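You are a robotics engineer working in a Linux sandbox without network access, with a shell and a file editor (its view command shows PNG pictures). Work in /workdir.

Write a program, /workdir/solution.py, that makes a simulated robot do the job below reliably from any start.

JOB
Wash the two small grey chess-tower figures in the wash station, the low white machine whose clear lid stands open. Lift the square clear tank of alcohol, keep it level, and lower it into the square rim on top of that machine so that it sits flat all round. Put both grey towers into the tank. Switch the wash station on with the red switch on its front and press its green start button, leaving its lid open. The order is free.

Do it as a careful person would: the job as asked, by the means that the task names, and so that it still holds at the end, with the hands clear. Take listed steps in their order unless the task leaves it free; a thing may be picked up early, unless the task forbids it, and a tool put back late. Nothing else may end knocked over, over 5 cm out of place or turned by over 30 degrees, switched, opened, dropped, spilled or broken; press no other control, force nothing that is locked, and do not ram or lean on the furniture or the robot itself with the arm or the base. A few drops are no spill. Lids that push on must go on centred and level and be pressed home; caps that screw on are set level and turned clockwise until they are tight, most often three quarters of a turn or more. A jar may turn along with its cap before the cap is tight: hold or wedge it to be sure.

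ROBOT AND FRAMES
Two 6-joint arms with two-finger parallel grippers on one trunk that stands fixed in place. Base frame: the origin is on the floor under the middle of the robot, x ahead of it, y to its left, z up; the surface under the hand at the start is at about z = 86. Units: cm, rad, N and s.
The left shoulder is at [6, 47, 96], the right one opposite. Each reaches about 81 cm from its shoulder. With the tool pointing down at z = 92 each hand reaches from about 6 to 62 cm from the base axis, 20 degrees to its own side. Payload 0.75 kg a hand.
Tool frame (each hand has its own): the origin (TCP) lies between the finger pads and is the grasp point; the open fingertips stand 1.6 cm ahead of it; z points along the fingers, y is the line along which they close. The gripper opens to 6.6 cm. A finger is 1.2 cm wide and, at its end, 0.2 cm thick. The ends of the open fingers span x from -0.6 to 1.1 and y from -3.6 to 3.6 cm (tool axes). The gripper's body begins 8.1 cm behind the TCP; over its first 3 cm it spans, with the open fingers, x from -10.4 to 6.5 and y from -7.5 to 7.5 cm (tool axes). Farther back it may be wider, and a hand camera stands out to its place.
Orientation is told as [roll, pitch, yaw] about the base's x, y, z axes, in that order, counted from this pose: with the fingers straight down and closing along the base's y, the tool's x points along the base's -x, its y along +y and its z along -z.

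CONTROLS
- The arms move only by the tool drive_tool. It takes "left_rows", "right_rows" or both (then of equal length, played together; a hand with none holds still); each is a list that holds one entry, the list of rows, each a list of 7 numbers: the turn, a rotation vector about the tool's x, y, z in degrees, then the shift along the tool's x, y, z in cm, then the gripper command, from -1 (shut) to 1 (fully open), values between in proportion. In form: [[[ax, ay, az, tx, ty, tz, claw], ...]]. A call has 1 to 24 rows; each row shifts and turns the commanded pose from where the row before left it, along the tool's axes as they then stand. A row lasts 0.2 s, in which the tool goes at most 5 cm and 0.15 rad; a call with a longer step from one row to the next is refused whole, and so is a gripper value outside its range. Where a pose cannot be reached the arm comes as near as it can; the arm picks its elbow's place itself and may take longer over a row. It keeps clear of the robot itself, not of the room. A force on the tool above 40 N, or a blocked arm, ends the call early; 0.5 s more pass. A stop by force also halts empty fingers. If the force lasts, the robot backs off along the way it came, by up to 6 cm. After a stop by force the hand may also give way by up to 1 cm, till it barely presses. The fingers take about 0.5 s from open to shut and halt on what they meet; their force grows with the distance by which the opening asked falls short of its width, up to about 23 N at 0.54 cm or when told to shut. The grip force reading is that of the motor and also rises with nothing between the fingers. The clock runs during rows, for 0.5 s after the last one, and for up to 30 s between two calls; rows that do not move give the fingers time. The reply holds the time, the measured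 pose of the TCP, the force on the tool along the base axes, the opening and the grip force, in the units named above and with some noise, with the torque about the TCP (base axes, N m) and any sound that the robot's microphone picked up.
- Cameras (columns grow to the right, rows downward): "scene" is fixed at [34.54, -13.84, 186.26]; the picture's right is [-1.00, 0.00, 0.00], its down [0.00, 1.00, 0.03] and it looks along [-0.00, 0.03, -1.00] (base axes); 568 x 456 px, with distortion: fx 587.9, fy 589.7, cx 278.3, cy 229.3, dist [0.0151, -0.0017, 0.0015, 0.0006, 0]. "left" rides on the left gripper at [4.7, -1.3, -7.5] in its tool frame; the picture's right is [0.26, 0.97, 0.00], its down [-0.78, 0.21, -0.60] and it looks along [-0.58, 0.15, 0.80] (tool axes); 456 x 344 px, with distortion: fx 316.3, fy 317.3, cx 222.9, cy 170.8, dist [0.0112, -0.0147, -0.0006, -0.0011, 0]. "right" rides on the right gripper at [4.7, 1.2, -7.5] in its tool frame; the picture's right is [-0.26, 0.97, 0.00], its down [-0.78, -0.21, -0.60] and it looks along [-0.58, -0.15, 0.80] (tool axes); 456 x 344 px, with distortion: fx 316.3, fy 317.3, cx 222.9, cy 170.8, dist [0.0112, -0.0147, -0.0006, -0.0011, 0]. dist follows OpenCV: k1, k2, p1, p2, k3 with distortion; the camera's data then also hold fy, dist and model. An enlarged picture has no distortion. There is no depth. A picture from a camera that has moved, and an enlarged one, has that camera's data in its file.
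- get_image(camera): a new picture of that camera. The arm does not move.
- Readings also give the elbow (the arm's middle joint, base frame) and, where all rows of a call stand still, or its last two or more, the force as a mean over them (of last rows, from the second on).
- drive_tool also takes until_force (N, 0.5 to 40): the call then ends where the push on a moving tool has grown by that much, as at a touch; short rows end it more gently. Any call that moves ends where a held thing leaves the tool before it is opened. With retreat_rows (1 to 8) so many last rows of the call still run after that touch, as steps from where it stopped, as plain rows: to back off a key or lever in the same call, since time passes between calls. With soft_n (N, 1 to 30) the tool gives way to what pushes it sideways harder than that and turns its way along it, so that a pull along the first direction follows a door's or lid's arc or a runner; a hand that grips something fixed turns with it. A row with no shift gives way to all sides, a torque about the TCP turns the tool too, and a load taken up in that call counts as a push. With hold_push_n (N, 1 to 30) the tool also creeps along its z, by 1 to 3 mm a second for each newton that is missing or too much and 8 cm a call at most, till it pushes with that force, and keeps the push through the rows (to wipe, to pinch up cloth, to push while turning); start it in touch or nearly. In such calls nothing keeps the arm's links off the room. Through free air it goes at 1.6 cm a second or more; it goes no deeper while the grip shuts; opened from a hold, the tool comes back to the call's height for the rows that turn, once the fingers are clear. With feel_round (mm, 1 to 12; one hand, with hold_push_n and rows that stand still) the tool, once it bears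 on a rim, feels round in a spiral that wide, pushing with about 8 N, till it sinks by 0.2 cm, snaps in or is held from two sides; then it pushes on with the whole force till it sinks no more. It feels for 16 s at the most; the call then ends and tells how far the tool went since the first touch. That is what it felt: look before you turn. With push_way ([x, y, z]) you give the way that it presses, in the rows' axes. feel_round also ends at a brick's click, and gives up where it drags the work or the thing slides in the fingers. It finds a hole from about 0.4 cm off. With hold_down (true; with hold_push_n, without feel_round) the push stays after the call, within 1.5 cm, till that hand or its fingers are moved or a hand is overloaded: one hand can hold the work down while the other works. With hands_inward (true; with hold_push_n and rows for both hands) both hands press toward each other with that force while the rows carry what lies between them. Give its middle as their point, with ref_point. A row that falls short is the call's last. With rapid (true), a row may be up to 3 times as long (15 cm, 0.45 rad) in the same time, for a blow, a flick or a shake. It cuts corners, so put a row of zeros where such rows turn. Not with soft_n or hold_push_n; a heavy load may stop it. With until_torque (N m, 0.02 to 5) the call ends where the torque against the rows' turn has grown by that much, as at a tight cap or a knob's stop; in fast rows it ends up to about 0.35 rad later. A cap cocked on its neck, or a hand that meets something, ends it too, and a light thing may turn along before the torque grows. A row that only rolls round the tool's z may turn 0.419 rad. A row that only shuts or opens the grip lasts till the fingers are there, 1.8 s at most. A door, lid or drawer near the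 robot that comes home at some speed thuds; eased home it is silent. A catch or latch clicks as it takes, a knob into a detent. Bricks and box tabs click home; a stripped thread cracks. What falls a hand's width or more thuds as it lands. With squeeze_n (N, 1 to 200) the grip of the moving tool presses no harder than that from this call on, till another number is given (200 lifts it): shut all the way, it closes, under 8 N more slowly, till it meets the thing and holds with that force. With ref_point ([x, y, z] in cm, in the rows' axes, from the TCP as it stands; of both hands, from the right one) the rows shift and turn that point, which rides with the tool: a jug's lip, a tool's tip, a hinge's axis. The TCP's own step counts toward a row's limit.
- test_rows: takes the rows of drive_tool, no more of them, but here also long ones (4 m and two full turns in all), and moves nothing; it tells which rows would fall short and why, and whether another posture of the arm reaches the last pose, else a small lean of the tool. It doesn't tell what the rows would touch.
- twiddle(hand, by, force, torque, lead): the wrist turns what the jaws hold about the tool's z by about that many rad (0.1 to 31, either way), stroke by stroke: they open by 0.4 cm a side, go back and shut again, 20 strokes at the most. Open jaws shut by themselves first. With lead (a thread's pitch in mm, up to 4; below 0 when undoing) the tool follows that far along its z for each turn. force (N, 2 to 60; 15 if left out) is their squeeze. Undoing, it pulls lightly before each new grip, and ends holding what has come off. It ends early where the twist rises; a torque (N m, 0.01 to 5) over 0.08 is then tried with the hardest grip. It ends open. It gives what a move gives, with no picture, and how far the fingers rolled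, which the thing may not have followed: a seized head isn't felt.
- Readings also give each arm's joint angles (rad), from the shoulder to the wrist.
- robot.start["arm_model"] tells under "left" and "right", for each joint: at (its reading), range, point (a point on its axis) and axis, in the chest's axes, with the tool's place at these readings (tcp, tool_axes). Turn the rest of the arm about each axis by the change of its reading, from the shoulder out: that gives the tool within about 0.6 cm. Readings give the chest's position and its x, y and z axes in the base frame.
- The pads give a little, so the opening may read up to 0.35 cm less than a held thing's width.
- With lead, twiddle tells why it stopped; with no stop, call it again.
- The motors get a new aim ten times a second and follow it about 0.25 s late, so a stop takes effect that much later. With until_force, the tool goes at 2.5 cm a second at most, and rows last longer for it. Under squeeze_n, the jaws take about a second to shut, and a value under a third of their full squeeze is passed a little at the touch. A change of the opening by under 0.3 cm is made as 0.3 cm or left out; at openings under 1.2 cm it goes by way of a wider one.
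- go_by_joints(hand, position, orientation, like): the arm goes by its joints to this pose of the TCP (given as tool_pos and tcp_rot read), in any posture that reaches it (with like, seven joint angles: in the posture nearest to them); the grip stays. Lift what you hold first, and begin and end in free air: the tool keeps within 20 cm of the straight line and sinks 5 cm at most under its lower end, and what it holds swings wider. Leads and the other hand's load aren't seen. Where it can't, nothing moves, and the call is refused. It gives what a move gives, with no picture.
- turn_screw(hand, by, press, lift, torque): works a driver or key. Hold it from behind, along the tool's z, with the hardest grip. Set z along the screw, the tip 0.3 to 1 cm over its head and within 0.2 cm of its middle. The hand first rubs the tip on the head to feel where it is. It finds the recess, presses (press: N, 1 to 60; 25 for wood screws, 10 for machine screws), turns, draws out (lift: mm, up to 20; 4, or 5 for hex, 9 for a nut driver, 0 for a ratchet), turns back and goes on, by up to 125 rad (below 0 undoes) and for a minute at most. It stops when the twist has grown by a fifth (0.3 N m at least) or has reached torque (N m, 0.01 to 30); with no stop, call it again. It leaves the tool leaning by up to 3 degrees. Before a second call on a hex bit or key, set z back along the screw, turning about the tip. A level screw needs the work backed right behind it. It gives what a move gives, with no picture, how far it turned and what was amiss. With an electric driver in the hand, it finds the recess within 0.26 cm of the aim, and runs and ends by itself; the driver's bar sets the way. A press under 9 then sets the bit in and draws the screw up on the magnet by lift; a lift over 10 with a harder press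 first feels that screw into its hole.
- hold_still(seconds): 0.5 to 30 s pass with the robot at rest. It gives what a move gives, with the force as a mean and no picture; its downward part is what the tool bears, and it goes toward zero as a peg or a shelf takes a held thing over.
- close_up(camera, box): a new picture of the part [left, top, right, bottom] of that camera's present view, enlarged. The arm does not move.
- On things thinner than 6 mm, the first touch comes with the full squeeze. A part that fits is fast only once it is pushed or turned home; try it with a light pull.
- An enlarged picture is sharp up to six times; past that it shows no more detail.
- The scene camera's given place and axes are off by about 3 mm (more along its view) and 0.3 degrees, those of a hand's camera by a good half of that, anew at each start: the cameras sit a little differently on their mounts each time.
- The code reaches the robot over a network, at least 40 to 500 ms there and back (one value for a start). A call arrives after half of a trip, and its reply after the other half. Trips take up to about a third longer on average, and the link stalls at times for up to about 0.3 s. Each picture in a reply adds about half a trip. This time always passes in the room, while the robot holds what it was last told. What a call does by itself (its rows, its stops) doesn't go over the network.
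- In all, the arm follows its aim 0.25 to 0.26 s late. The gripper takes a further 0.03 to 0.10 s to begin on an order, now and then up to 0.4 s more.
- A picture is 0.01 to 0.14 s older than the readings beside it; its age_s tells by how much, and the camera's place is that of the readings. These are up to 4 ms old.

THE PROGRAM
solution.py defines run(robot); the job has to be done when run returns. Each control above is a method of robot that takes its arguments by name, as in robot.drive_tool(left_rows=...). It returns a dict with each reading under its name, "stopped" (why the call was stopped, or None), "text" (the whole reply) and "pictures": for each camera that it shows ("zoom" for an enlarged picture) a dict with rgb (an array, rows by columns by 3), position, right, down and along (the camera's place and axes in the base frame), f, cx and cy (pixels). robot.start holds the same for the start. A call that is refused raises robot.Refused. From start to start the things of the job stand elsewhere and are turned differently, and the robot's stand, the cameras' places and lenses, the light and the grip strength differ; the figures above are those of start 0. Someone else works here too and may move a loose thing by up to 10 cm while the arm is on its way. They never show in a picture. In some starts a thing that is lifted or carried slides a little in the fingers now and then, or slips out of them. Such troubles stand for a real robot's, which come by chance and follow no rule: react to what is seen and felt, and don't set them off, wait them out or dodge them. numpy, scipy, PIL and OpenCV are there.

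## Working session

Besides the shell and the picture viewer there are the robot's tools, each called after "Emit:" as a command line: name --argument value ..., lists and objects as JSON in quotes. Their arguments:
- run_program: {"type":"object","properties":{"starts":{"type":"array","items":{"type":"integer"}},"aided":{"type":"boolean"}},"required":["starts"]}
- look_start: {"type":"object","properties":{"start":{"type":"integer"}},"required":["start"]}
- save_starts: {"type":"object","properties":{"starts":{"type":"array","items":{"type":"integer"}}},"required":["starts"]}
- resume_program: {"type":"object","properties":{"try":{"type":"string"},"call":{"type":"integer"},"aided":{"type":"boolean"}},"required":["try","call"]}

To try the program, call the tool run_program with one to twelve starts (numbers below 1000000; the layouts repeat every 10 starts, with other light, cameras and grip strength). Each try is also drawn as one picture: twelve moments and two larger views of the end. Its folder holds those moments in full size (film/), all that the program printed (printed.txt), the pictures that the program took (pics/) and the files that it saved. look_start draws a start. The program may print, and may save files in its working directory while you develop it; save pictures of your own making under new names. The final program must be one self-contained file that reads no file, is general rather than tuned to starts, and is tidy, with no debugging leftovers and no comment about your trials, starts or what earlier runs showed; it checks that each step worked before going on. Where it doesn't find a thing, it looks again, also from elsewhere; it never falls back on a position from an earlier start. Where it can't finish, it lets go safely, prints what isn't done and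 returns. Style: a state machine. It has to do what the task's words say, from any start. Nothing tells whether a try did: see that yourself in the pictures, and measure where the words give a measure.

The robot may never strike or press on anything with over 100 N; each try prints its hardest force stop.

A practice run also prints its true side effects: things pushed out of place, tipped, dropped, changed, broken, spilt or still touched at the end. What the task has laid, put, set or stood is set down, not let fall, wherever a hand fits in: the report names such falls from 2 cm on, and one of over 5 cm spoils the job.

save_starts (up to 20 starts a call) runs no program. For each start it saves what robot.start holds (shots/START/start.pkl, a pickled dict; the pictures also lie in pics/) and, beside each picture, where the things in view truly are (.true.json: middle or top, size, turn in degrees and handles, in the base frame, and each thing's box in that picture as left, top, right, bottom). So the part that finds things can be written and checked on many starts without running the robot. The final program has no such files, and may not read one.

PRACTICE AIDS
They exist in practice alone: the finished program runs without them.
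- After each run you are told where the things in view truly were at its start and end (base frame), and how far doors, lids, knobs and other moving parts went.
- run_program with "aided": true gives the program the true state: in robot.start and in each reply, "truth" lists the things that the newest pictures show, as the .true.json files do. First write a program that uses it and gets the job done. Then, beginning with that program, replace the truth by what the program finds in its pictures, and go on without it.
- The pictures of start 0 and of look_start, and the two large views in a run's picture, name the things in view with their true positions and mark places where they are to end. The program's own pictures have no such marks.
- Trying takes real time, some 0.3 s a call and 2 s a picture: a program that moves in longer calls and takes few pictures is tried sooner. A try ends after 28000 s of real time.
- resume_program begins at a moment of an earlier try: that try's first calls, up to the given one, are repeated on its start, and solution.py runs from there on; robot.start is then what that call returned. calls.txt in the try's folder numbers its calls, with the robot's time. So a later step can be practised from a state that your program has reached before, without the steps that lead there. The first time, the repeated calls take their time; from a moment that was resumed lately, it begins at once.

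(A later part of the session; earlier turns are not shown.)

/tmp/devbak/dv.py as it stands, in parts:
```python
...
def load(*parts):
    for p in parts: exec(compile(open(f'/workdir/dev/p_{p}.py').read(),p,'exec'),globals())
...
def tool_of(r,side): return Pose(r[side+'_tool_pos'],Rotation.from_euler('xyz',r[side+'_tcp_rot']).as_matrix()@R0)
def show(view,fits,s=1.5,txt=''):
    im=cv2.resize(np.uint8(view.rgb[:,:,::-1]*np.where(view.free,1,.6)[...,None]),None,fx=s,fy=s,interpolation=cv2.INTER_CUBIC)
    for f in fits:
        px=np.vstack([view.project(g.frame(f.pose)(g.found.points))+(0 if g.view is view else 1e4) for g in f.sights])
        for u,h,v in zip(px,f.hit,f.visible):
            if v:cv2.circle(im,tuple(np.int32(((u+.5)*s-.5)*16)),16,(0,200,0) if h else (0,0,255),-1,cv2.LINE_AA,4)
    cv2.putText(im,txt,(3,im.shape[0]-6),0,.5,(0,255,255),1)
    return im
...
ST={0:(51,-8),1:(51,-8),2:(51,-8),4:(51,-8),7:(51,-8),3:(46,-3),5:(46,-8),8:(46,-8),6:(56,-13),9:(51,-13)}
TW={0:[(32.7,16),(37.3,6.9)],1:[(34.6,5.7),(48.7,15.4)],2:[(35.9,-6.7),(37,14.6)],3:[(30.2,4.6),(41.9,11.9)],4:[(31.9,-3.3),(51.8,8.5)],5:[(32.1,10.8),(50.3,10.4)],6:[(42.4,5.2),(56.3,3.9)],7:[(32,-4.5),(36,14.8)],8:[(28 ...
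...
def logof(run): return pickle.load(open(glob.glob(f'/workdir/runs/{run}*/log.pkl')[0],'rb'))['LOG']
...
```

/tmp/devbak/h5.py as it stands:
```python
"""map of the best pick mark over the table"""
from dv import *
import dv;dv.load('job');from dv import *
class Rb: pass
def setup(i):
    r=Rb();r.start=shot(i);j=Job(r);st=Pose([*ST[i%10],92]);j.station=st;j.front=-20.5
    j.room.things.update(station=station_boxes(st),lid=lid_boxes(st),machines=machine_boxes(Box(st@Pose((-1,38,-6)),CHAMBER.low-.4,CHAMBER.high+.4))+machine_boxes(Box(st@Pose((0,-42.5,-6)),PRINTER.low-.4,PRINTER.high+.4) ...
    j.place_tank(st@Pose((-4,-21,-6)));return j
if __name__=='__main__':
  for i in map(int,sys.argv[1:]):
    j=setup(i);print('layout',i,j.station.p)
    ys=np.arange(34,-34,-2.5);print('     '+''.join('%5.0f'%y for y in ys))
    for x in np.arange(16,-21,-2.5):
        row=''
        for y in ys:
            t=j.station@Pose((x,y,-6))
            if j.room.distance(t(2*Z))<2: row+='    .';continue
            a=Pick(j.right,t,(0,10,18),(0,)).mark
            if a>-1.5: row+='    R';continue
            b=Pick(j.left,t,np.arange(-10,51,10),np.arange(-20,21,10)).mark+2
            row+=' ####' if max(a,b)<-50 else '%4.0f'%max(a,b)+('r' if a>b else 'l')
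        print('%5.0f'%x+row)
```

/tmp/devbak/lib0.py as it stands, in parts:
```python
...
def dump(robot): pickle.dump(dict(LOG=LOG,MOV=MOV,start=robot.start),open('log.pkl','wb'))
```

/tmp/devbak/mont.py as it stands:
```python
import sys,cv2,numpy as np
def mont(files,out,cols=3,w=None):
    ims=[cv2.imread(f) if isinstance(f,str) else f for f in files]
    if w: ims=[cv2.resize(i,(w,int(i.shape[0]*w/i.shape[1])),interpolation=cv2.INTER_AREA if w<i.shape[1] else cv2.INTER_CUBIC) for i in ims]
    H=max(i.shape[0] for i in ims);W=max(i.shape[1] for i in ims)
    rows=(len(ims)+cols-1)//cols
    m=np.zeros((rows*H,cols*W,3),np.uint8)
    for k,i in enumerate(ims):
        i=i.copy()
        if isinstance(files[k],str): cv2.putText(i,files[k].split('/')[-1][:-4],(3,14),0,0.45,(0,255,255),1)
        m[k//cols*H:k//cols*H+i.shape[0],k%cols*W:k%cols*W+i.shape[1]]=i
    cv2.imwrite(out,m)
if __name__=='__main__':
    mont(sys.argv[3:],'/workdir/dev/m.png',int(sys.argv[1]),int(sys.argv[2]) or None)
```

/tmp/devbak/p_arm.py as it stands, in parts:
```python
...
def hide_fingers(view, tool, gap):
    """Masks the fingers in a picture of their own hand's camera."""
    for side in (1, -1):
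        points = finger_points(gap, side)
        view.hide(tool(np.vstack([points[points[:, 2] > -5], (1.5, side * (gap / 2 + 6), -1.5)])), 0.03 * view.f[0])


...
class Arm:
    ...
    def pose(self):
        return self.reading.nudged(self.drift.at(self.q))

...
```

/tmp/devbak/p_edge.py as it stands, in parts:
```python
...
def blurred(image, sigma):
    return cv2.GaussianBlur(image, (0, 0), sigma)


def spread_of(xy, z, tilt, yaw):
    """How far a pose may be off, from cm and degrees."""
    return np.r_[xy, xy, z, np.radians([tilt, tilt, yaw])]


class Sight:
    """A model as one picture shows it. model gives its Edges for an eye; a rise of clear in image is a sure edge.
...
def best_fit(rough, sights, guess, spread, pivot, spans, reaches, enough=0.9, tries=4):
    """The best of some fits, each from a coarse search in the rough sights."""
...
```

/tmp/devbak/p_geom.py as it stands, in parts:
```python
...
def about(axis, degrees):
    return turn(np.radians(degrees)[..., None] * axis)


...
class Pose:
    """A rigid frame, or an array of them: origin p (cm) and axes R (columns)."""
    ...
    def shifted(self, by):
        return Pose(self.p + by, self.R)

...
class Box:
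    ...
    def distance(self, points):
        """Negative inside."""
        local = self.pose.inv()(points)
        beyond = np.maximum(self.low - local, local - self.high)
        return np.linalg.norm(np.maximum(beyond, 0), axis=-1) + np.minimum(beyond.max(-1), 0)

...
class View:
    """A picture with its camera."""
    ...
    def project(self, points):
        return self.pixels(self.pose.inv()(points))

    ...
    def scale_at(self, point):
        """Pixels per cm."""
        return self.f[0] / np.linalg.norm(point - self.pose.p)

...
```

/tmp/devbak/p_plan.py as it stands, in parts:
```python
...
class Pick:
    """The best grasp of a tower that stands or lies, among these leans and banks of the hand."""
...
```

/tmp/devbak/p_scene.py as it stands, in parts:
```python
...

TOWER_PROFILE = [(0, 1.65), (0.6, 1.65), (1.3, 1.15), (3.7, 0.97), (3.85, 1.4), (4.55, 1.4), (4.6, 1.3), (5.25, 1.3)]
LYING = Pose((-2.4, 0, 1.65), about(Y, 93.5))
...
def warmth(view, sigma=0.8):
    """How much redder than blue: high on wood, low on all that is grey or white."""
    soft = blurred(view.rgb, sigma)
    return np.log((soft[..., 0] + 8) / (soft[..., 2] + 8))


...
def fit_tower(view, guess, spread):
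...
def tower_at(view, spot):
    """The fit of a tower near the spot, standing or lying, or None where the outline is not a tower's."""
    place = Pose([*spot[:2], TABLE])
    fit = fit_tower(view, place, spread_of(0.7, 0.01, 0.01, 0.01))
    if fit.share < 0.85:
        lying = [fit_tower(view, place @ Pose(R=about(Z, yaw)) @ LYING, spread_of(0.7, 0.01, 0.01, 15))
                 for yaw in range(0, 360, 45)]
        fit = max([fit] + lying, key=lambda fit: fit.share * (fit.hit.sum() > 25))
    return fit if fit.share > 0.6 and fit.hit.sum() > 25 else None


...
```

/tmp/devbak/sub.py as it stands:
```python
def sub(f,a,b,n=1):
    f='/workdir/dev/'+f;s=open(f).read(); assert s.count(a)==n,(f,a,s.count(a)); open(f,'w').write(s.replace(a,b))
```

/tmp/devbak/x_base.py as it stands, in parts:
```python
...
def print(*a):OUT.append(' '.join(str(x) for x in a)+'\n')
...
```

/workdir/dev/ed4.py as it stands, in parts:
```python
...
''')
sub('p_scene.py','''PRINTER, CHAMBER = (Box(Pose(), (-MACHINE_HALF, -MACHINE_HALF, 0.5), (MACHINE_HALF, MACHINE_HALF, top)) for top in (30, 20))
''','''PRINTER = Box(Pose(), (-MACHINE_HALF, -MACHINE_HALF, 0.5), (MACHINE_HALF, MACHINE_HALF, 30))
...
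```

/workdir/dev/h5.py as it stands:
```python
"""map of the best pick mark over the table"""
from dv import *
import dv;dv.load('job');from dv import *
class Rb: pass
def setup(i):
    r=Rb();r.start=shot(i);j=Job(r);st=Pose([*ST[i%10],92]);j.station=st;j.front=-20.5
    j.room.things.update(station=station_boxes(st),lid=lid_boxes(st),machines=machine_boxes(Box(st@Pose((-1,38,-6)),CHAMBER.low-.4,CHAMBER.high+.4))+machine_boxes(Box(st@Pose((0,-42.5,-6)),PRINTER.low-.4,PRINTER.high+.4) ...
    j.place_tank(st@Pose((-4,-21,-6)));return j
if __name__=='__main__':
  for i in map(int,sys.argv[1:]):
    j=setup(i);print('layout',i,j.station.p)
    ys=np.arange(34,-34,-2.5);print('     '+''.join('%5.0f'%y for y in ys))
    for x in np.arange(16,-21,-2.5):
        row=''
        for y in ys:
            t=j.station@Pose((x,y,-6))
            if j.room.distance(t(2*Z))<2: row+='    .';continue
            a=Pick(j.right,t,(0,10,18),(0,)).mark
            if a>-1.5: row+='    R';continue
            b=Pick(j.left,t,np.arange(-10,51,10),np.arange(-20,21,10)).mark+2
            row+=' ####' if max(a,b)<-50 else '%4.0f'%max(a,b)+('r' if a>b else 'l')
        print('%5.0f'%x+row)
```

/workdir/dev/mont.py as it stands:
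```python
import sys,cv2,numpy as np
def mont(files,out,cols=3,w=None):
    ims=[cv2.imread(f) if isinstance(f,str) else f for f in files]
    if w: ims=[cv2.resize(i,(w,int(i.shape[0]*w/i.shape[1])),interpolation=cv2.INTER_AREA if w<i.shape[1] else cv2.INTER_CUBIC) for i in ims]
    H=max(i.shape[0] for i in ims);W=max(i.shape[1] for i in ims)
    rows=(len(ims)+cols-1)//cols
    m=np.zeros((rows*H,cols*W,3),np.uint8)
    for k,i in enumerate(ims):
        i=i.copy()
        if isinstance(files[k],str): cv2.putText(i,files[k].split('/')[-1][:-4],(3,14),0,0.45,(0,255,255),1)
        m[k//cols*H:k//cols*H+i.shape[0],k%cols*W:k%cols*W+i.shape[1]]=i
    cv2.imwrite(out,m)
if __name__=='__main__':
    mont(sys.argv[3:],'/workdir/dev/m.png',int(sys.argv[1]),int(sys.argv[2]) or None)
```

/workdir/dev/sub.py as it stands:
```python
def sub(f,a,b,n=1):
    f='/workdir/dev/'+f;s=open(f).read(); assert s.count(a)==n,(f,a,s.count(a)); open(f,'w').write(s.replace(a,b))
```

```bash
cd /workdir/dev; cat > j7.py <<'E'
"""hand camera looks at towers: old against new fit"""
from dv import *
import dv,os
if not os.path.exists('towerhand.pkl'):
    S=[]
    for f in sorted(glob.glob('/workdir/runs/0[12]*/log.pkl')):
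        run=f.split('/')[-2]
        if int(run[:3])<17: continue
        D=pickle.load(open(f,'rb'));tr={}
        for l in D['LOG']:
            r=l['r']
            for t in r.get('truth',[]):tr[t['name']]=t
            if l['call']=='get_image' and l['tag']=='fetch_tower':
                side=l['kw']['camera'];tool=tool_of(l['last'],side)
                tw=[t for n,t in tr.items() if 'tower' in n]
                t=min(tw,key=lambda t:np.linalg.norm(np.array(t['centre'])-tool((-1.7,0,5.5))))
                if t['tilt']<5 and np.linalg.norm(np.array(t['centre'])[:2]-tool((-1.7,0,5.5))[:2])<3:
                    S.append(dict(run=run,n=l['n'],pic=r['pictures'][side],tool=(tool.p,tool.R),gap=l['last'][side+'_finger_gap'],truth=t))
    pickle.dump(S,open('towerhand.pkl','wb'))
S=pickle.load(open('towerhand.pkl','rb'));print(len(S))
def prof(b): return [(0, b[0]), (0.6, b[1]), (1.2, 1.17), (3.6, 0.97), (4.0, 1.4), (4.6, 1.4), (4.65, 1.3), (5.25, 1.3)]
OLD=list(dv.TOWER_PROFILE);res=[]
for p,first,last,k in ((OLD,.25,.17,0),(prof((1.62,1.72)),.3,.24,0),(prof((1.62,1.72)),.3,.24,.15)):
    dv.TOWER_PROFILE[:]=p;out=[]
    for s in S:
        view=View(s['pic']);tool=Pose(*s['tool']);hide_fingers(view,tool,s['gap'])
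        guess=Pose([*tool((-1.7,0,5.5))[:2],86]);cm = view.scale_at(guess.p);soft = max(1.0, 0.04 * cm)
        image = warmth(view, soft)+k*np.log(blurred(view.rgb[..., 1], soft) + 8)
        rough, fine = [Sight(view, image, tower_outline, 0.25)], [Sight(view, image, tower_outline, 0.03 / soft)]
        spans, reaches = cm * np.array([1.0, 0.5, 0.25, 0.12]), cm * np.array([first, last, last])
        f=best_fit(rough, fine, guess, spread_of(1.0, 0.5, 1.5, 0.01), guess(2.5 * Z), spans, reaches, 0.75, 2)
        out.append((f.share,*f.pose(3.5*Z),*(f.pose(3.5*Z)-[*s['truth']['centre'][:2],89.5])))
    out=np.array(out);res.append(out)
    print(last,k,np.percentile(out[:,0],[0,2,5,10,25,50]),'vs old mean',(out-res[0])[:,1:4].mean(0),'max',np.abs(out-res[0])[:,1:4].max(0),'z',out[:,6].mean(),out[:,6].std(),flush=True)
for s,a,b,c in zip(S,*res):
    if min(a[0],b[0],c[0])<.7 or np.abs(c-a)[1:4].max()>.35: print(s['run'],s['n'],a[0],b[0],c[0],a[4:],c[4:])
E
python j7.py
```

```text
119
0.17 0 [0.5  0.53 0.61 0.65 0.7  0.76] vs old mean [0. 0. 0.] max [0. 0. 0.] z 0.09769353541458055 0.39650031918754053
0.24 0 [0.53 0.61 0.73 0.78 0.83 0.87] vs old mean [ 0.01  0.05 -0.14] max [1.4  0.27 0.48] z -0.04213453045459044 0.42635737671789675
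0.24 0.15 [0.53 0.57 0.65 0.74 0.84 0.89] vs old mean [-0.01  0.03 -0.12] max [1.43 0.54 0.59] z -0.017939098684491228 0.41476387341896664
017_start0 41 0.6571428571428571 0.9428571428571428 0.9571428571428572 [-0.33  0.15  0.13] [-0.14  0.24  0.02]
017_start1 40 0.7627118644067796 0.7586206896551724 0.5862068965517241 [0.46 0.11 1.12] [0.62 0.39 0.93]
017_start1 60 0.8 0.8571428571428571 0.7571428571428571 [-0.22  0.8   0.15] [-0.28  0.94 -0.37]
017_start6 22 0.6714285714285714 0.8714285714285714 0.8571428571428571 [ 0.83 -0.59 -0.02] [ 0.75 -0.55  0.09]
017_start6 41 0.5714285714285714 0.8 0.6857142857142857 [-0.49 -0.08  0.33] [-0.56 -0.1   0.22]
017_start6 63 0.6212121212121212 0.7727272727272727 0.803030303030303 [-0.41 -1.72  1.02] [-0.43 -1.73  1.01]
017_start6 86 0.6714285714285714 0.9142857142857143 0.7285714285714285 [-0.63 -0.27  0.58] [-0.54 -0.16  0.27]
018_start2 35 0.8 0.7714285714285715 0.7142857142857143 [ 0.27 -0.91  0.35] [ 0.29 -0.96 -0.08]
018_start4 53 0.6714285714285714 0.9142857142857143 0.9428571428571428 [-0.19  0.01 -0.17] [-0.05  0.21 -0.38]
018_start5 42 0.6714285714285714 0.8142857142857143 0.8857142857142857 [ 0.47  0.66 -0.08] [ 0.5   0.71 -0.11]
018_start7 38 0.8285714285714286 0.9130434782608695 0.7857142857142857 [-0.34 -0.1   0.06] [-0.33 -0.08 -0.39]
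018_start7 40 0.7 0.8857142857142857 0.8 [-0.44 -0.08  0.11] [-0.33 -0.11 -0.39]
018_start9 24 0.7428571428571429 0.9705882352941176 0.9692307692307692 [ 1.02 -0.05 -0.26] [ 0.15  0.01 -0.02]
018_start9 74 0.6 0.6571428571428571 0.6557377049180327 [0.53 0.71 0.13] [-0.04  0.17  0.06]
018_start9 95 0.6857142857142857 0.8 0.8285714285714286 [ 0.61 -0.26 -0.59] [ 0.65 -0.13 -0.78]
019_start14 67 0.7 0.8571428571428571 0.8571428571428571 [ 0.01 -0.57 -0.13] [ 0.08 -0.36 -0.55]
019_start16 31 0.8142857142857143 0.8142857142857143 0.7142857142857143 [-0.87 -0.11 -0.16] [-0.72 -0.07 -0.75]
019_start16 51 0.7142857142857143 0.8571428571428571 0.8888888888888888 [ 0.57 -2.17  0.85] [-0.79 -2.33  0.79]
019_start16 72 0.6142857142857143 0.9285714285714286 0.9285714285714286 [-0.36  0.08  0.06] [-0.11  0.1  -0.09]
019_start18 80 0.6571428571428571 0.9 0.9142857142857143 [ 0.15 -0.43 -0.06] [ 0.26 -0.25 -0.26]
019_start20 79 0.6714285714285714 0.9142857142857143 0.9428571428571428 [-0.34 -0.31  0.43] [-0.19 -0.24  0.34]
019_start21 22 0.6285714285714286 0.8142857142857143 0.9 [-0.06  0.65  0.44] [-0.04  0.67  0.41]
019_start21 40 0.6571428571428571 0.6857142857142857 0.6142857142857143 [0.58 0.04 1.16] [0.67 0.24 1.02]
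019_start27 40 0.6857142857142857 0.7285714285714285 0.7428571428571429 [-0.19 -0.2   0.21] [-0.27 -0.02 -0.07]
020_start20 110 0.7428571428571429 0.9142857142857143 0.8 [-0.58 -0.18  0.42] [-0.6  -0.16 -0.08]
022_start16 64 0.7142857142857143 0.8064516129032258 0.8225806451612904 [ 0.58 -2.16  0.85] [-0.85 -2.34  0.82]
022_start16 67 0.7164179104477612 0.8666666666666667 0.8833333333333333 [ 0.48 -1.94  0.88] [-0.67 -2.19  0.83]
022_start16 85 0.6142857142857143 0.9285714285714286 0.9285714285714286 [-0.32  0.05  0.05] [-0.1   0.05 -0.07]
022_start25 39 0.6428571428571429 0.8142857142857143 0.8571428571428571 [0.27 0.41 0.35] [0.28 0.44 0.32]
022_start9 24 0.7428571428571429 0.9682539682539683 0.9682539682539683 [ 0.97 -0.04 -0.23] [ 0.32 -0.02 -0.06]
022_start9 45 0.6428571428571429 0.8285714285714286 0.9 [ 0.36 -0.05 -0.64] [ 0.4   0.14 -0.84]
022_start9 66 0.5 0.5285714285714286 0.5294117647058824 [-0.17 -0.06  0.23] [-0.03  0.07  0.12]
023_start25 39 0.6714285714285714 0.8285714285714286 0.8857142857142857 [0.38 0.54 0.43] [0.3  0.48 0.52]
023_start9 24 0.7285714285714285 0.8714285714285714 0.9365079365079365 [ 0.99 -0.02 -0.27] [ 0.37  0.02 -0.09]
023_start9 46 0.6 0.7857142857142857 0.7857142857142857 [ 0.63 -0.18 -0.53] [ 0.67  0.01 -0.76]
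023_start9 67 0.5 0.5857142857142857 0.5571428571428572 [-0.16 -0.1   0.25] [-0.34 -0.29  0.33]
023_start9 78 0.5142857142857142 0.5571428571428572 0.5428571428571428 [-0.16 -0.11  0.22] [-0.01  0.08  0.08]
024_start21 29 0.6571428571428571 0.7142857142857143 0.6285714285714286 [ 0.55 -0.01  1.18] [0.69 0.23 1.01]
024_start21 50 0.8 0.9 0.7428571428571429 [-0.45  0.77  0.26] [-0.49  0.88 -0.25]
024_start4 38 0.6857142857142857 0.8 0.8428571428571429 [-0.52  0.77 -0.7 ] [-0.43  0.81 -0.77]
```

```bash
cd /workdir/dev; cat > j8.py <<'E'
from dv import *
import dv
S=pickle.load(open('towerhand.pkl','rb'))
def prof(b): return [(0, b[0]), (0.6, b[1]), (1.2, 1.17), (3.6, 0.97), (4.0, 1.4), (4.6, 1.4), (4.65, 1.3), (5.25, 1.3)]
OLD=list(dv.TOWER_PROFILE);ims=[]
for p,first,last,k in ((OLD,.25,.17,0),(prof((1.62,1.72)),.3,.24,0)):
    dv.TOWER_PROFILE[:]=p;out=[]
    for s in S:
        if (s['run'],s['n']) not in [('022_start9',66),('022_start16',64),('018_start9',24),('018_start9',74),('024_start21',29)]: continue
        view=View(s['pic']);tool=Pose(*s['tool']);hide_fingers(view,tool,s['gap'])
        guess=Pose([*tool((-1.7,0,5.5))[:2],86]);cm = view.scale_at(guess.p);soft = max(1.0, 0.04 * cm)
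        image = warmth(view, soft)+k*np.log(blurred(view.rgb[..., 1], soft) + 8)
        rough, fine = [Sight(view, image, tower_outline, 0.25)], [Sight(view, image, tower_outline, 0.03 / soft)]
        spans, reaches = cm * np.array([1.0, 0.5, 0.25, 0.12]), cm * np.array([first, last, last])
        f=best_fit(rough, fine, guess, spread_of(1.0, 0.5, 1.5, 0.01), guess(2.5 * Z), spans, reaches, 0.75, 2)
        im=show(view,[f],2);c=view.project(f.pose(2.5*Z))*2
        im=cv2.getRectSubPix(im,(380,380),(float(c[0]),float(c[1])));cv2.putText(im,f"{s['run']} {s['n']} {f.share:.2f}",(3,14),0,.5,(0,255,255),1);ims.append(im)
        print(s['run'],f.pose.p,f.pose.tilt,np.round(np.degrees(np.arccos(-tool.R[2,2]))))
mont(ims,'m.png',5,380)
E
python j8.py
```

```text
018_start9 [52.48  2.54 85.75] 1.5881006845198709 40.0
018_start9 [45.22 11.11 86.13] 0.15428880587718857 51.0
022_start16 [56.84  1.79 86.85] 1.0261289854213183 64.0
022_start9 [44.61 10.32 86.24] 1.3292945653124628 63.0
024_start21 [49.26 15.42 87.18] 0.5466638988323209 52.0
018_start9 [51.65  2.62 85.95] 2.8151969912452124 40.0
018_start9 [45.19 11.06 86.12] 0.4770312505356462 51.0
022_start16 [55.56  1.66 86.82] 2.204232940486528 64.0
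022_start9 [44.54 10.28 86.27] 1.2808939720636923 63.0
024_start21 [49.28 15.45 87.14] 0.5191089499397233 52.0
```

View /workdir/dev/m.png

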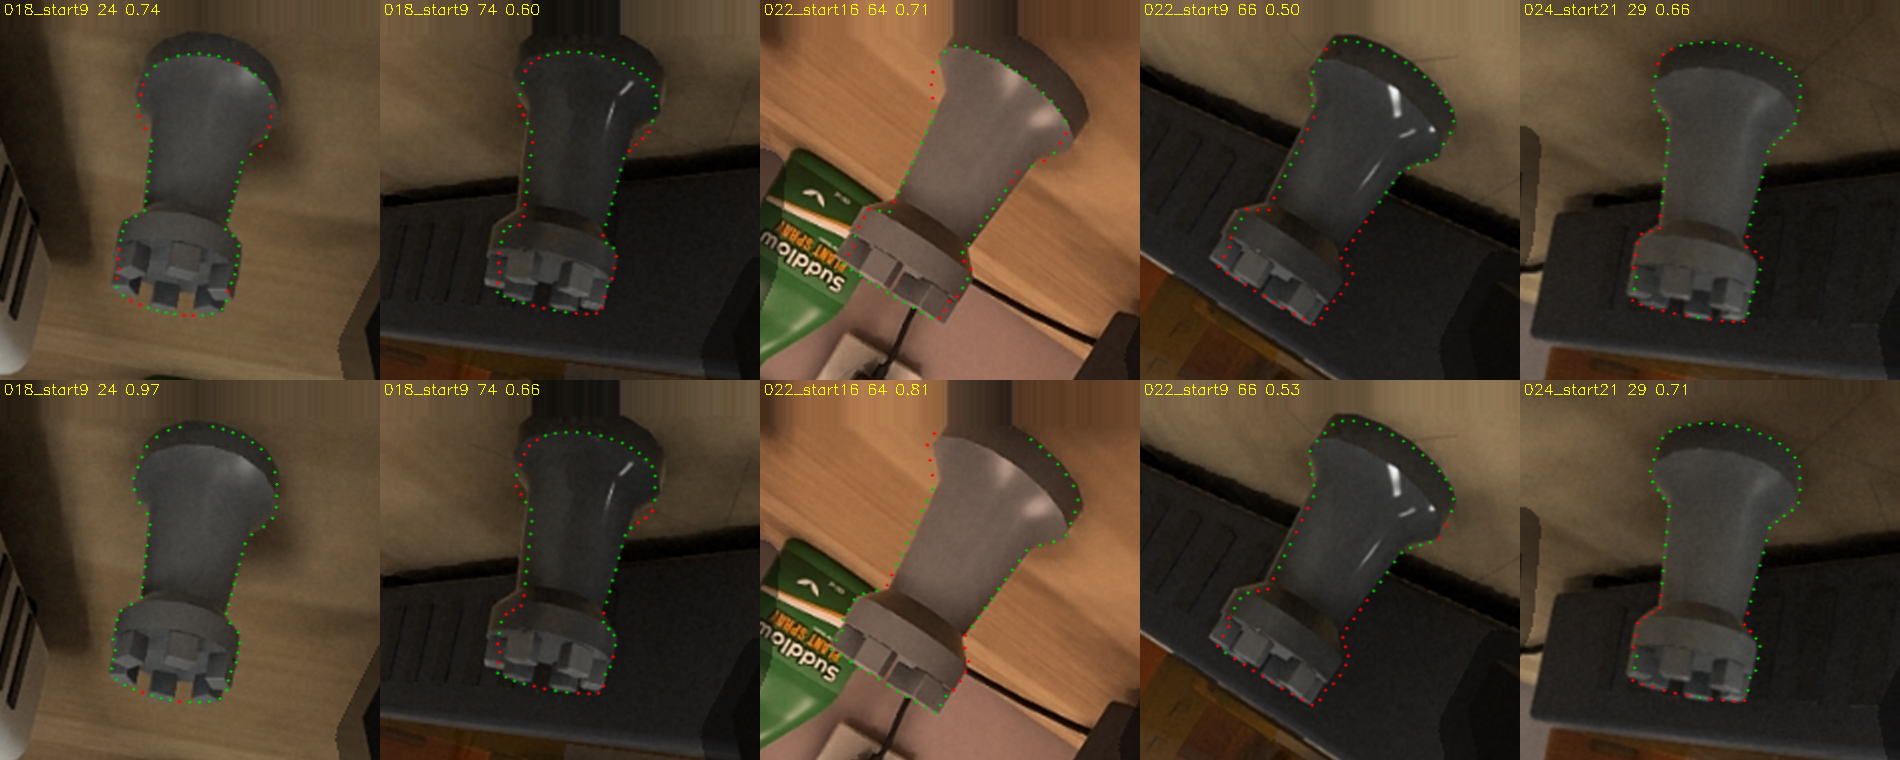

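```bash
cd /workdir/dev; cat > j9.py <<'E'
from dv import *
import dv
S=pickle.load(open('towerhand.pkl','rb'))
def prof(b): return [(0, b[0]), (0.6, b[1]), (1.2, 1.17), (3.6, 0.97), (4.0, 1.4), (4.6, 1.4), (4.65, 1.3), (5.25, 1.3)]
TRUE=[(0, 1.7), (0.6, 1.72), (1.1, 1.22), (3.6, 1.0), (4.1, 1.42), (4.7, 1.42), (4.75, 1.3), (5.25, 1.3)]
res=[];ims=[]
def fit(view,guess,k,clear):
    cm = view.scale_at(guess.p);soft = max(1.0, 0.04 * cm)
    image = warmth(view, soft)
    col=np.dstack([image,k*np.log(blurred(view.rgb[..., 1], soft) + 8)]) if k else image
    rough, fine = [Sight(view, image, tower_outline, 0.25)], [Sight(view, col, tower_outline, clear / soft)]
    spans, reaches = cm * np.array([1.0, 0.5, 0.25, 0.12]), cm * np.array([.3,.24,.24])
    return best_fit(rough, fine, guess, spread_of(1.0, 0.5, 1.5, 0.01), guess(2.5 * Z), spans, reaches, 0.85, 2)
for p,k,clear in ((prof((1.62,1.72)),0,.03),(TRUE,.5,.04),(TRUE,1,.06)):
    dv.TOWER_PROFILE[:]=p;out=[];neg=[]
    for i,s in enumerate(S):
        view=View(s['pic']);tool=Pose(*s['tool']);hide_fingers(view,tool,s['gap'])
        guess=Pose([*tool((-1.7,0,5.5))[:2],86]);f=fit(view,guess,k,clear)
        out.append((f.share,*f.pose(3.5*Z),*(f.pose(3.5*Z)-[*s['truth']['centre'][:2],89.5])))
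        if i%2:
            g=fit(view,guess.shifted(tool.R[:,1]*[1,1,0]*(4,-4,6,-6)[i//2%4]),k,clear)
            if np.linalg.norm(g.pose.p-f.pose.p)>1.5 and g.visible.sum()>30: neg.append(g.share)
        if k and (s['run'],s['n']) in [('022_start9',66),('022_start16',64),('018_start9',24),('018_start9',74),('024_start21',29)]:
            im=show(view,[f],2);c=view.project(f.pose(2.5*Z))*2
            im=cv2.getRectSubPix(im,(380,380),(float(c[0]),float(c[1])));cv2.putText(im,f"{s['run']} {s['n']} {f.share:.2f}",(3,14),0,.5,(0,255,255),1);ims.append(im)
    out=np.array(out);res.append(out)
    print(k,np.percentile(out[:,0],[0,2,5,10,25,50]),'vs first mean',(out-res[0])[:,1:4].mean(0),'max',np.abs(out-res[0])[:,1:4].max(0),'neg',len(neg),np.percentile(neg,[50,90,100]),flush=True)
mont(ims,'m.png',5,380)
E
python j9.py
```

```text
0 [0.53 0.61 0.73 0.79 0.83 0.87] vs first mean [0. 0. 0.] max [0. 0. 0.] neg 24 [0.   0.27 0.44]
0.5 [0.73 0.78 0.83 0.84 0.87 0.9 ] vs first mean [ 0.05 -0.01 -0.02] max [0.74 0.4  0.53] neg 23 [0.   0.34 0.41]
1 [0.71 0.77 0.8  0.84 0.87 0.9 ] vs first mean [ 0.03 -0.03  0.02] max [0.72 0.46 0.51] neg 22 [0.   0.35 0.36]
```

View /workdir/dev/m.png

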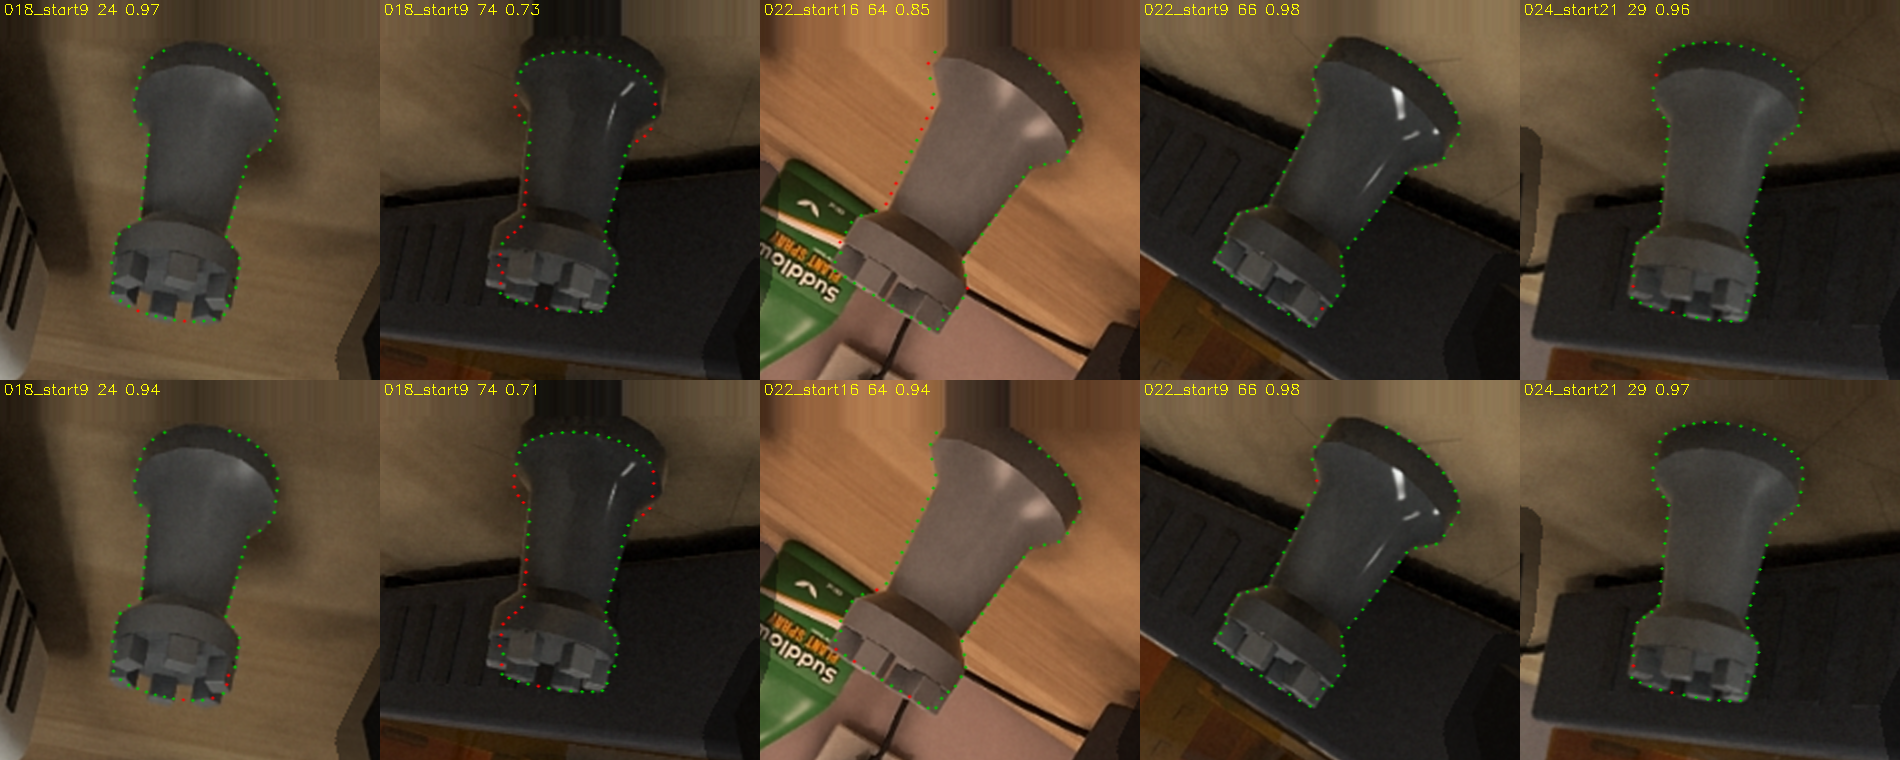

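```bash
cd /workdir/dev; python - <<'E'
from sub import sub
sub('p_scene.py','TOWER_PROFILE = [(0, 1.65), (0.6, 1.65), (1.3, 1.15), (3.7, 0.97), (3.85, 1.4), (4.55, 1.4), (4.6, 1.3), (5.25, 1.3)]','TOWER_PROFILE = [(0, 1.7), (0.6, 1.72), (1.1, 1.22), (3.6, 1.0), (4.1, 1.42), (4.7, 1.42), (4.75, 1.3), (5.25, 1.3)]')
sub('p_scene.py','''    image = warmth(view, soft)
    rough, fine = [Sight(view, image, tower_outline, 0.25)], [Sight(view, image, tower_outline, 0.03 / soft)]
    spans, reaches = cm * np.array([1.0, 0.5, 0.25, 0.12]), cm * np.array([0.25, 0.17, 0.17])
    return best_fit(rough, fine, guess, spread, guess(2.5 * Z), spans, reaches, 0.75, 2)''','''    warm = warmth(view, soft)
    colour = np.dstack([warm, 0.5 * np.log(blurred(view.rgb[..., 1], soft) + 8)])
    rough, fine = [Sight(view, warm, tower_outline, 0.25)], [Sight(view, colour, tower_outline, 0.04 / soft)]
    spans, reaches = cm * np.array([1.0, 0.5, 0.25, 0.12]), cm * np.array([0.3, 0.24, 0.24])
    return best_fit(rough, fine, guess, spread, guess(2.5 * Z), spans, reaches, 0.85, 2)''')
E
cat > j5.py <<'E'
from dv import *
import dv
S=pickle.load(open('towerzoom.pkl','rb'))
L=logof('024_start21')
for l in L:
    if l['n'] in (84,88,101,105): S.append(dict(run='x',n=l['n'],pic=l['r']['pictures']['zoom'],spot=np.array([37.2,-2.3]),truth=dict(tilt=0,centre=[36.9,-1.8])))
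out=[]
for s in S:
    view=View(s['pic']);place=Pose([*s['spot'][:2],86])
    f=fit_tower(view,place,spread_of(.7,.01,.01,.01));a=f.share;b=np.nan
    if a<.93 or s['truth'] is None:
        b=max(fit_tower(view, place @ Pose(R=about(Z, yaw)) @ LYING, spread_of(0.7, 0.01, 0.01, 15)).share for yaw in range(0, 360, 45))
    out.append((a,b))
out=np.array(out)
T=np.array([s['truth'] is not None and s['truth']['tilt']<20 for s in S]);N=np.array([s['truth'] is None for s in S])
print('tower',np.percentile(out[T,0],[0,2,5,10,25,50]),'as lying',np.nanmax(out[T,1]),'\nlying',out[~T&~N].T,'\nnot',np.percentile(out[N],[50,75,90,100],axis=0).T)
E
python j5.py
```

```text
tower [0.79 0.87 0.87 0.89 0.91 0.99] as lying 0.5285714285714286 
lying [[0.26 0.33 0.36 0.37 0.34 0.34 0.37 0.33 0.34 0.31]
 [0.81 0.86 0.97 0.97 0.97 0.96 0.94 0.79 0.77 0.73]] 
not [[0.26 0.29 0.34 0.41]
 [0.31 0.34 0.4  0.51]]
```

```bash
cd /workdir/dev; python - <<'E'
from sub import sub
sub('p_scene.py','    if fit.share < 0.85:\n        lying','    if fit.share < 0.75:\n        lying')
E
cat > k1.py <<'E'
"""pick marks over where towers can be moved to (within 10 cm of where they start)"""
from h5 import *
def mark(j,t):
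    a=Pick(j.right,t,(0,10,18),(0,)).mark
    if a>-1.5: return a,'R'
    b=Pick(j.left,t,np.arange(-10,61,10),np.arange(-20,21,10)).mark+2
    return max(a,b),'r' if a>b else 'l'
for i in map(int,sys.argv[1:]):
    j=setup(i);print('layout',i,j.station.p,np.array(TW[i])-ST[i])
    ys=np.arange(33,-20,-2);print('   '+''.join('%4.0f'%y for y in ys))
    starts=np.vstack([np.array(TW[i])-ST[i],[(-17.5,12),(-17.5,-8)]])
    for x in np.arange(21,-20,-2):
        row=''
        for y in ys:
            t=j.station@Pose((x,y,-6))
            if j.room.distance(t(np.outer([.5,3,5],Z))).min()<1.3 or np.linalg.norm(starts-(x,y),axis=1).min()>10: row+='   .';continue
            m,w=mark(j,t)
            row+=' ###' if m<-50 else '   R' if w=='R' else '%3.0f'%abs(min(m,0))+w
        if row.strip(' .'):print('%3.0f'%x+row)
E
(python k1.py 6 8 > /tmp/k1a.txt &  python k1.py 1 9 > /tmp/k1b.txt; wait); cat /tmp/k1a.txt /tmp/k1b.txt
```

```text
Traceback (most recent call last):
Traceback (most recent call last):
  File "/workdir/dev/k1.py", line 9, in <module>
    j=setup(i);print('layout',i,j.station.p,np.array(TW[i])-ST[i])
  File "/workdir/dev/h5.py", line 6, in setup
    r=Rb();r.start=shot(i);j=Job(r);st=Pose([*ST[i%10],92]);j.station=st;j.front=-20.5
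                             ~~~^^^
  File "job", line 24, in __init__
    TW={0:[(32.7,16),(37.3,6.9)],1:[(34.6,5.7),(48.7,15.4)],2:[(35.9,-6.7),(37,14.6)],3:[(30.2,4.6),(41.9,11.9)],4:[(31.9,-3.3),(51.8,8.5)],5:[(32.1,10.8),(50.3,10.4)],6:[(42.4,5.2),(56.3,3.9)],7:[(32,-4.5),(36,14.8)],8:[(28.2,15),(56.3,11.5)],9:[(44.7,10.4),(51.5,2.5)]}
                                      ^^^^^^^^^^^^^
AttributeError: 'Rb' object has no attribute 'Refused'
  File "/workdir/dev/k1.py", line 9, in <module>
    j=setup(i);print('layout',i,j.station.p,np.array(TW[i])-ST[i])
  File "/workdir/dev/h5.py", line 6, in setup
    r=Rb();r.start=shot(i);j=Job(r);st=Pose([*ST[i%10],92]);j.station=st;j.front=-20.5
                             ~~~^^^
  File "job", line 24, in __init__
    TW={0:[(32.7,16),(37.3,6.9)],1:[(34.6,5.7),(48.7,15.4)],2:[(35.9,-6.7),(37,14.6)],3:[(30.2,4.6),(41.9,11.9)],4:[(31.9,-3.3),(51.8,8.5)],5:[(32.1,10.8),(50.3,10.4)],6:[(42.4,5.2),(56.3,3.9)],7:[(32,-4.5),(36,14.8)],8:[(28.2,15),(56.3,11.5)],9:[(44.7,10.4),(51.5,2.5)]}
                                      ^^^^^^^^^^^^^
AttributeError: 'Rb' object has no attribute 'Refused'
```

```bash
cd /workdir/dev; sed -i 's/^class Rb: pass/class Rb:\n    class Refused(Exception): pass/' h5.py; (python k1.py 6 8 > /tmp/k1a.txt &  python k1.py 1 9 > /tmp/k1b.txt; wait); cat /tmp/k1a.txt /tmp/k1b.txt; grep -h "machines" ../runs/019*/notes.txt ../runs/018*/notes.txt
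```

```text
layout 6 [ 56. -13.  92.] [[-13.6  18.2]
 [  0.3  16.9]]
     33  31  29  27  25  23  21  19  17  15  13  11   9   7   5   3   1  -1  -3  -5  -7  -9 -11 -13 -15 -17 -19
layout 8 [46. -8. 92.] [[-17.8  23. ]
 [ 10.3  19.5]]
     33  31  29  27  25  23  21  19  17  15  13  11   9   7   5   3   1  -1  -3  -5  -7  -9 -11 -13 -15 -17 -19
layout 1 [51. -8. 92.] [[-16.4  13.7]
 [ -2.3  23.4]]
     33  31  29  27  25  23  21  19  17  15  13  11   9   7   5   3   1  -1  -3  -5  -7  -9 -11 -13 -15 -17 -19
layout 9 [ 51. -13.  92.] [[-6.3 23.4]
 [ 0.5 15.5]]
     33  31  29  27  25  23  21  19  17  15  13  11   9   7   5   3   1  -1  -3  -5  -7  -9 -11 -13 -15 -17 -19
    front -20.5 machines [(array([-0.7, 37.5]), np.float64(20.4)), (array([  0.8, -42. ]), np.float64(30.4))]
    front -21.0 machines [(array([-0.7, 37.5]), np.float64(20.4)), (array([ -0.2 , -42.75]), np.float64(30.4))]
    front -20.5 machines [(array([-0.45, 37.5 ]), np.float64(20.4)), (array([  0.05, -42.  ]), np.float64(30.4))]
    front -20.5 machines [(array([-0.2 , 37.25]), np.float64(20.4)), (array([ -0.45, -42.  ]), np.float64(30.4))]
    front -20.5 machines [(array([ 0.05, 37.5 ]), np.float64(20.4)), (array([ -0.45, -42.  ]), np.float64(30.4))]
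    front -20.5 machines [(array([-0.45, 37.75]), np.float64(20.4)), (array([ -0.7, -42.5]), np.float64(30.4))]
    front -20.5 machines [(array([-0.45, 37.5 ]), np.float64(20.4)), (array([ -0.45, -42.5 ]), np.float64(30.4))]
    front -20.5 machines [(array([-0.45, 38.75]), np.float64(20.4)), (array([  0.05, -42.25]), np.float64(30.4))]
    front -21.0 machines [(array([-0.95, 38.  ]), np.float64(20.4)), (array([  4.55, -42.5 ]), np.float64(30.4))]
    front -20.5 machines [(array([-0.7, 37.5]), np.float64(20.4)), (array([ -0.45, -42.5 ]), np.float64(30.4))]
    front -20.5 machines [(array([-0.45, 37.5 ]), np.float64(20.4)), (array([  0.05, -42.25]), np.float64(30.4))]
    front -20.5 machines [(array([-0.45, 37.5 ]), np.float64(20.4)), (array([  0.05, -42.25]), np.float64(30.4))]
    front -21.0 machines [(array([-0.7, 38. ]), np.float64(20.4)), (array([  0.3, -42.5]), np.float64(30.4))]
    front -20.5 machines [(array([-0.2, 37.5]), np.float64(20.4)), (array([  0.05, -42.25]), np.float64(30.4))]
```

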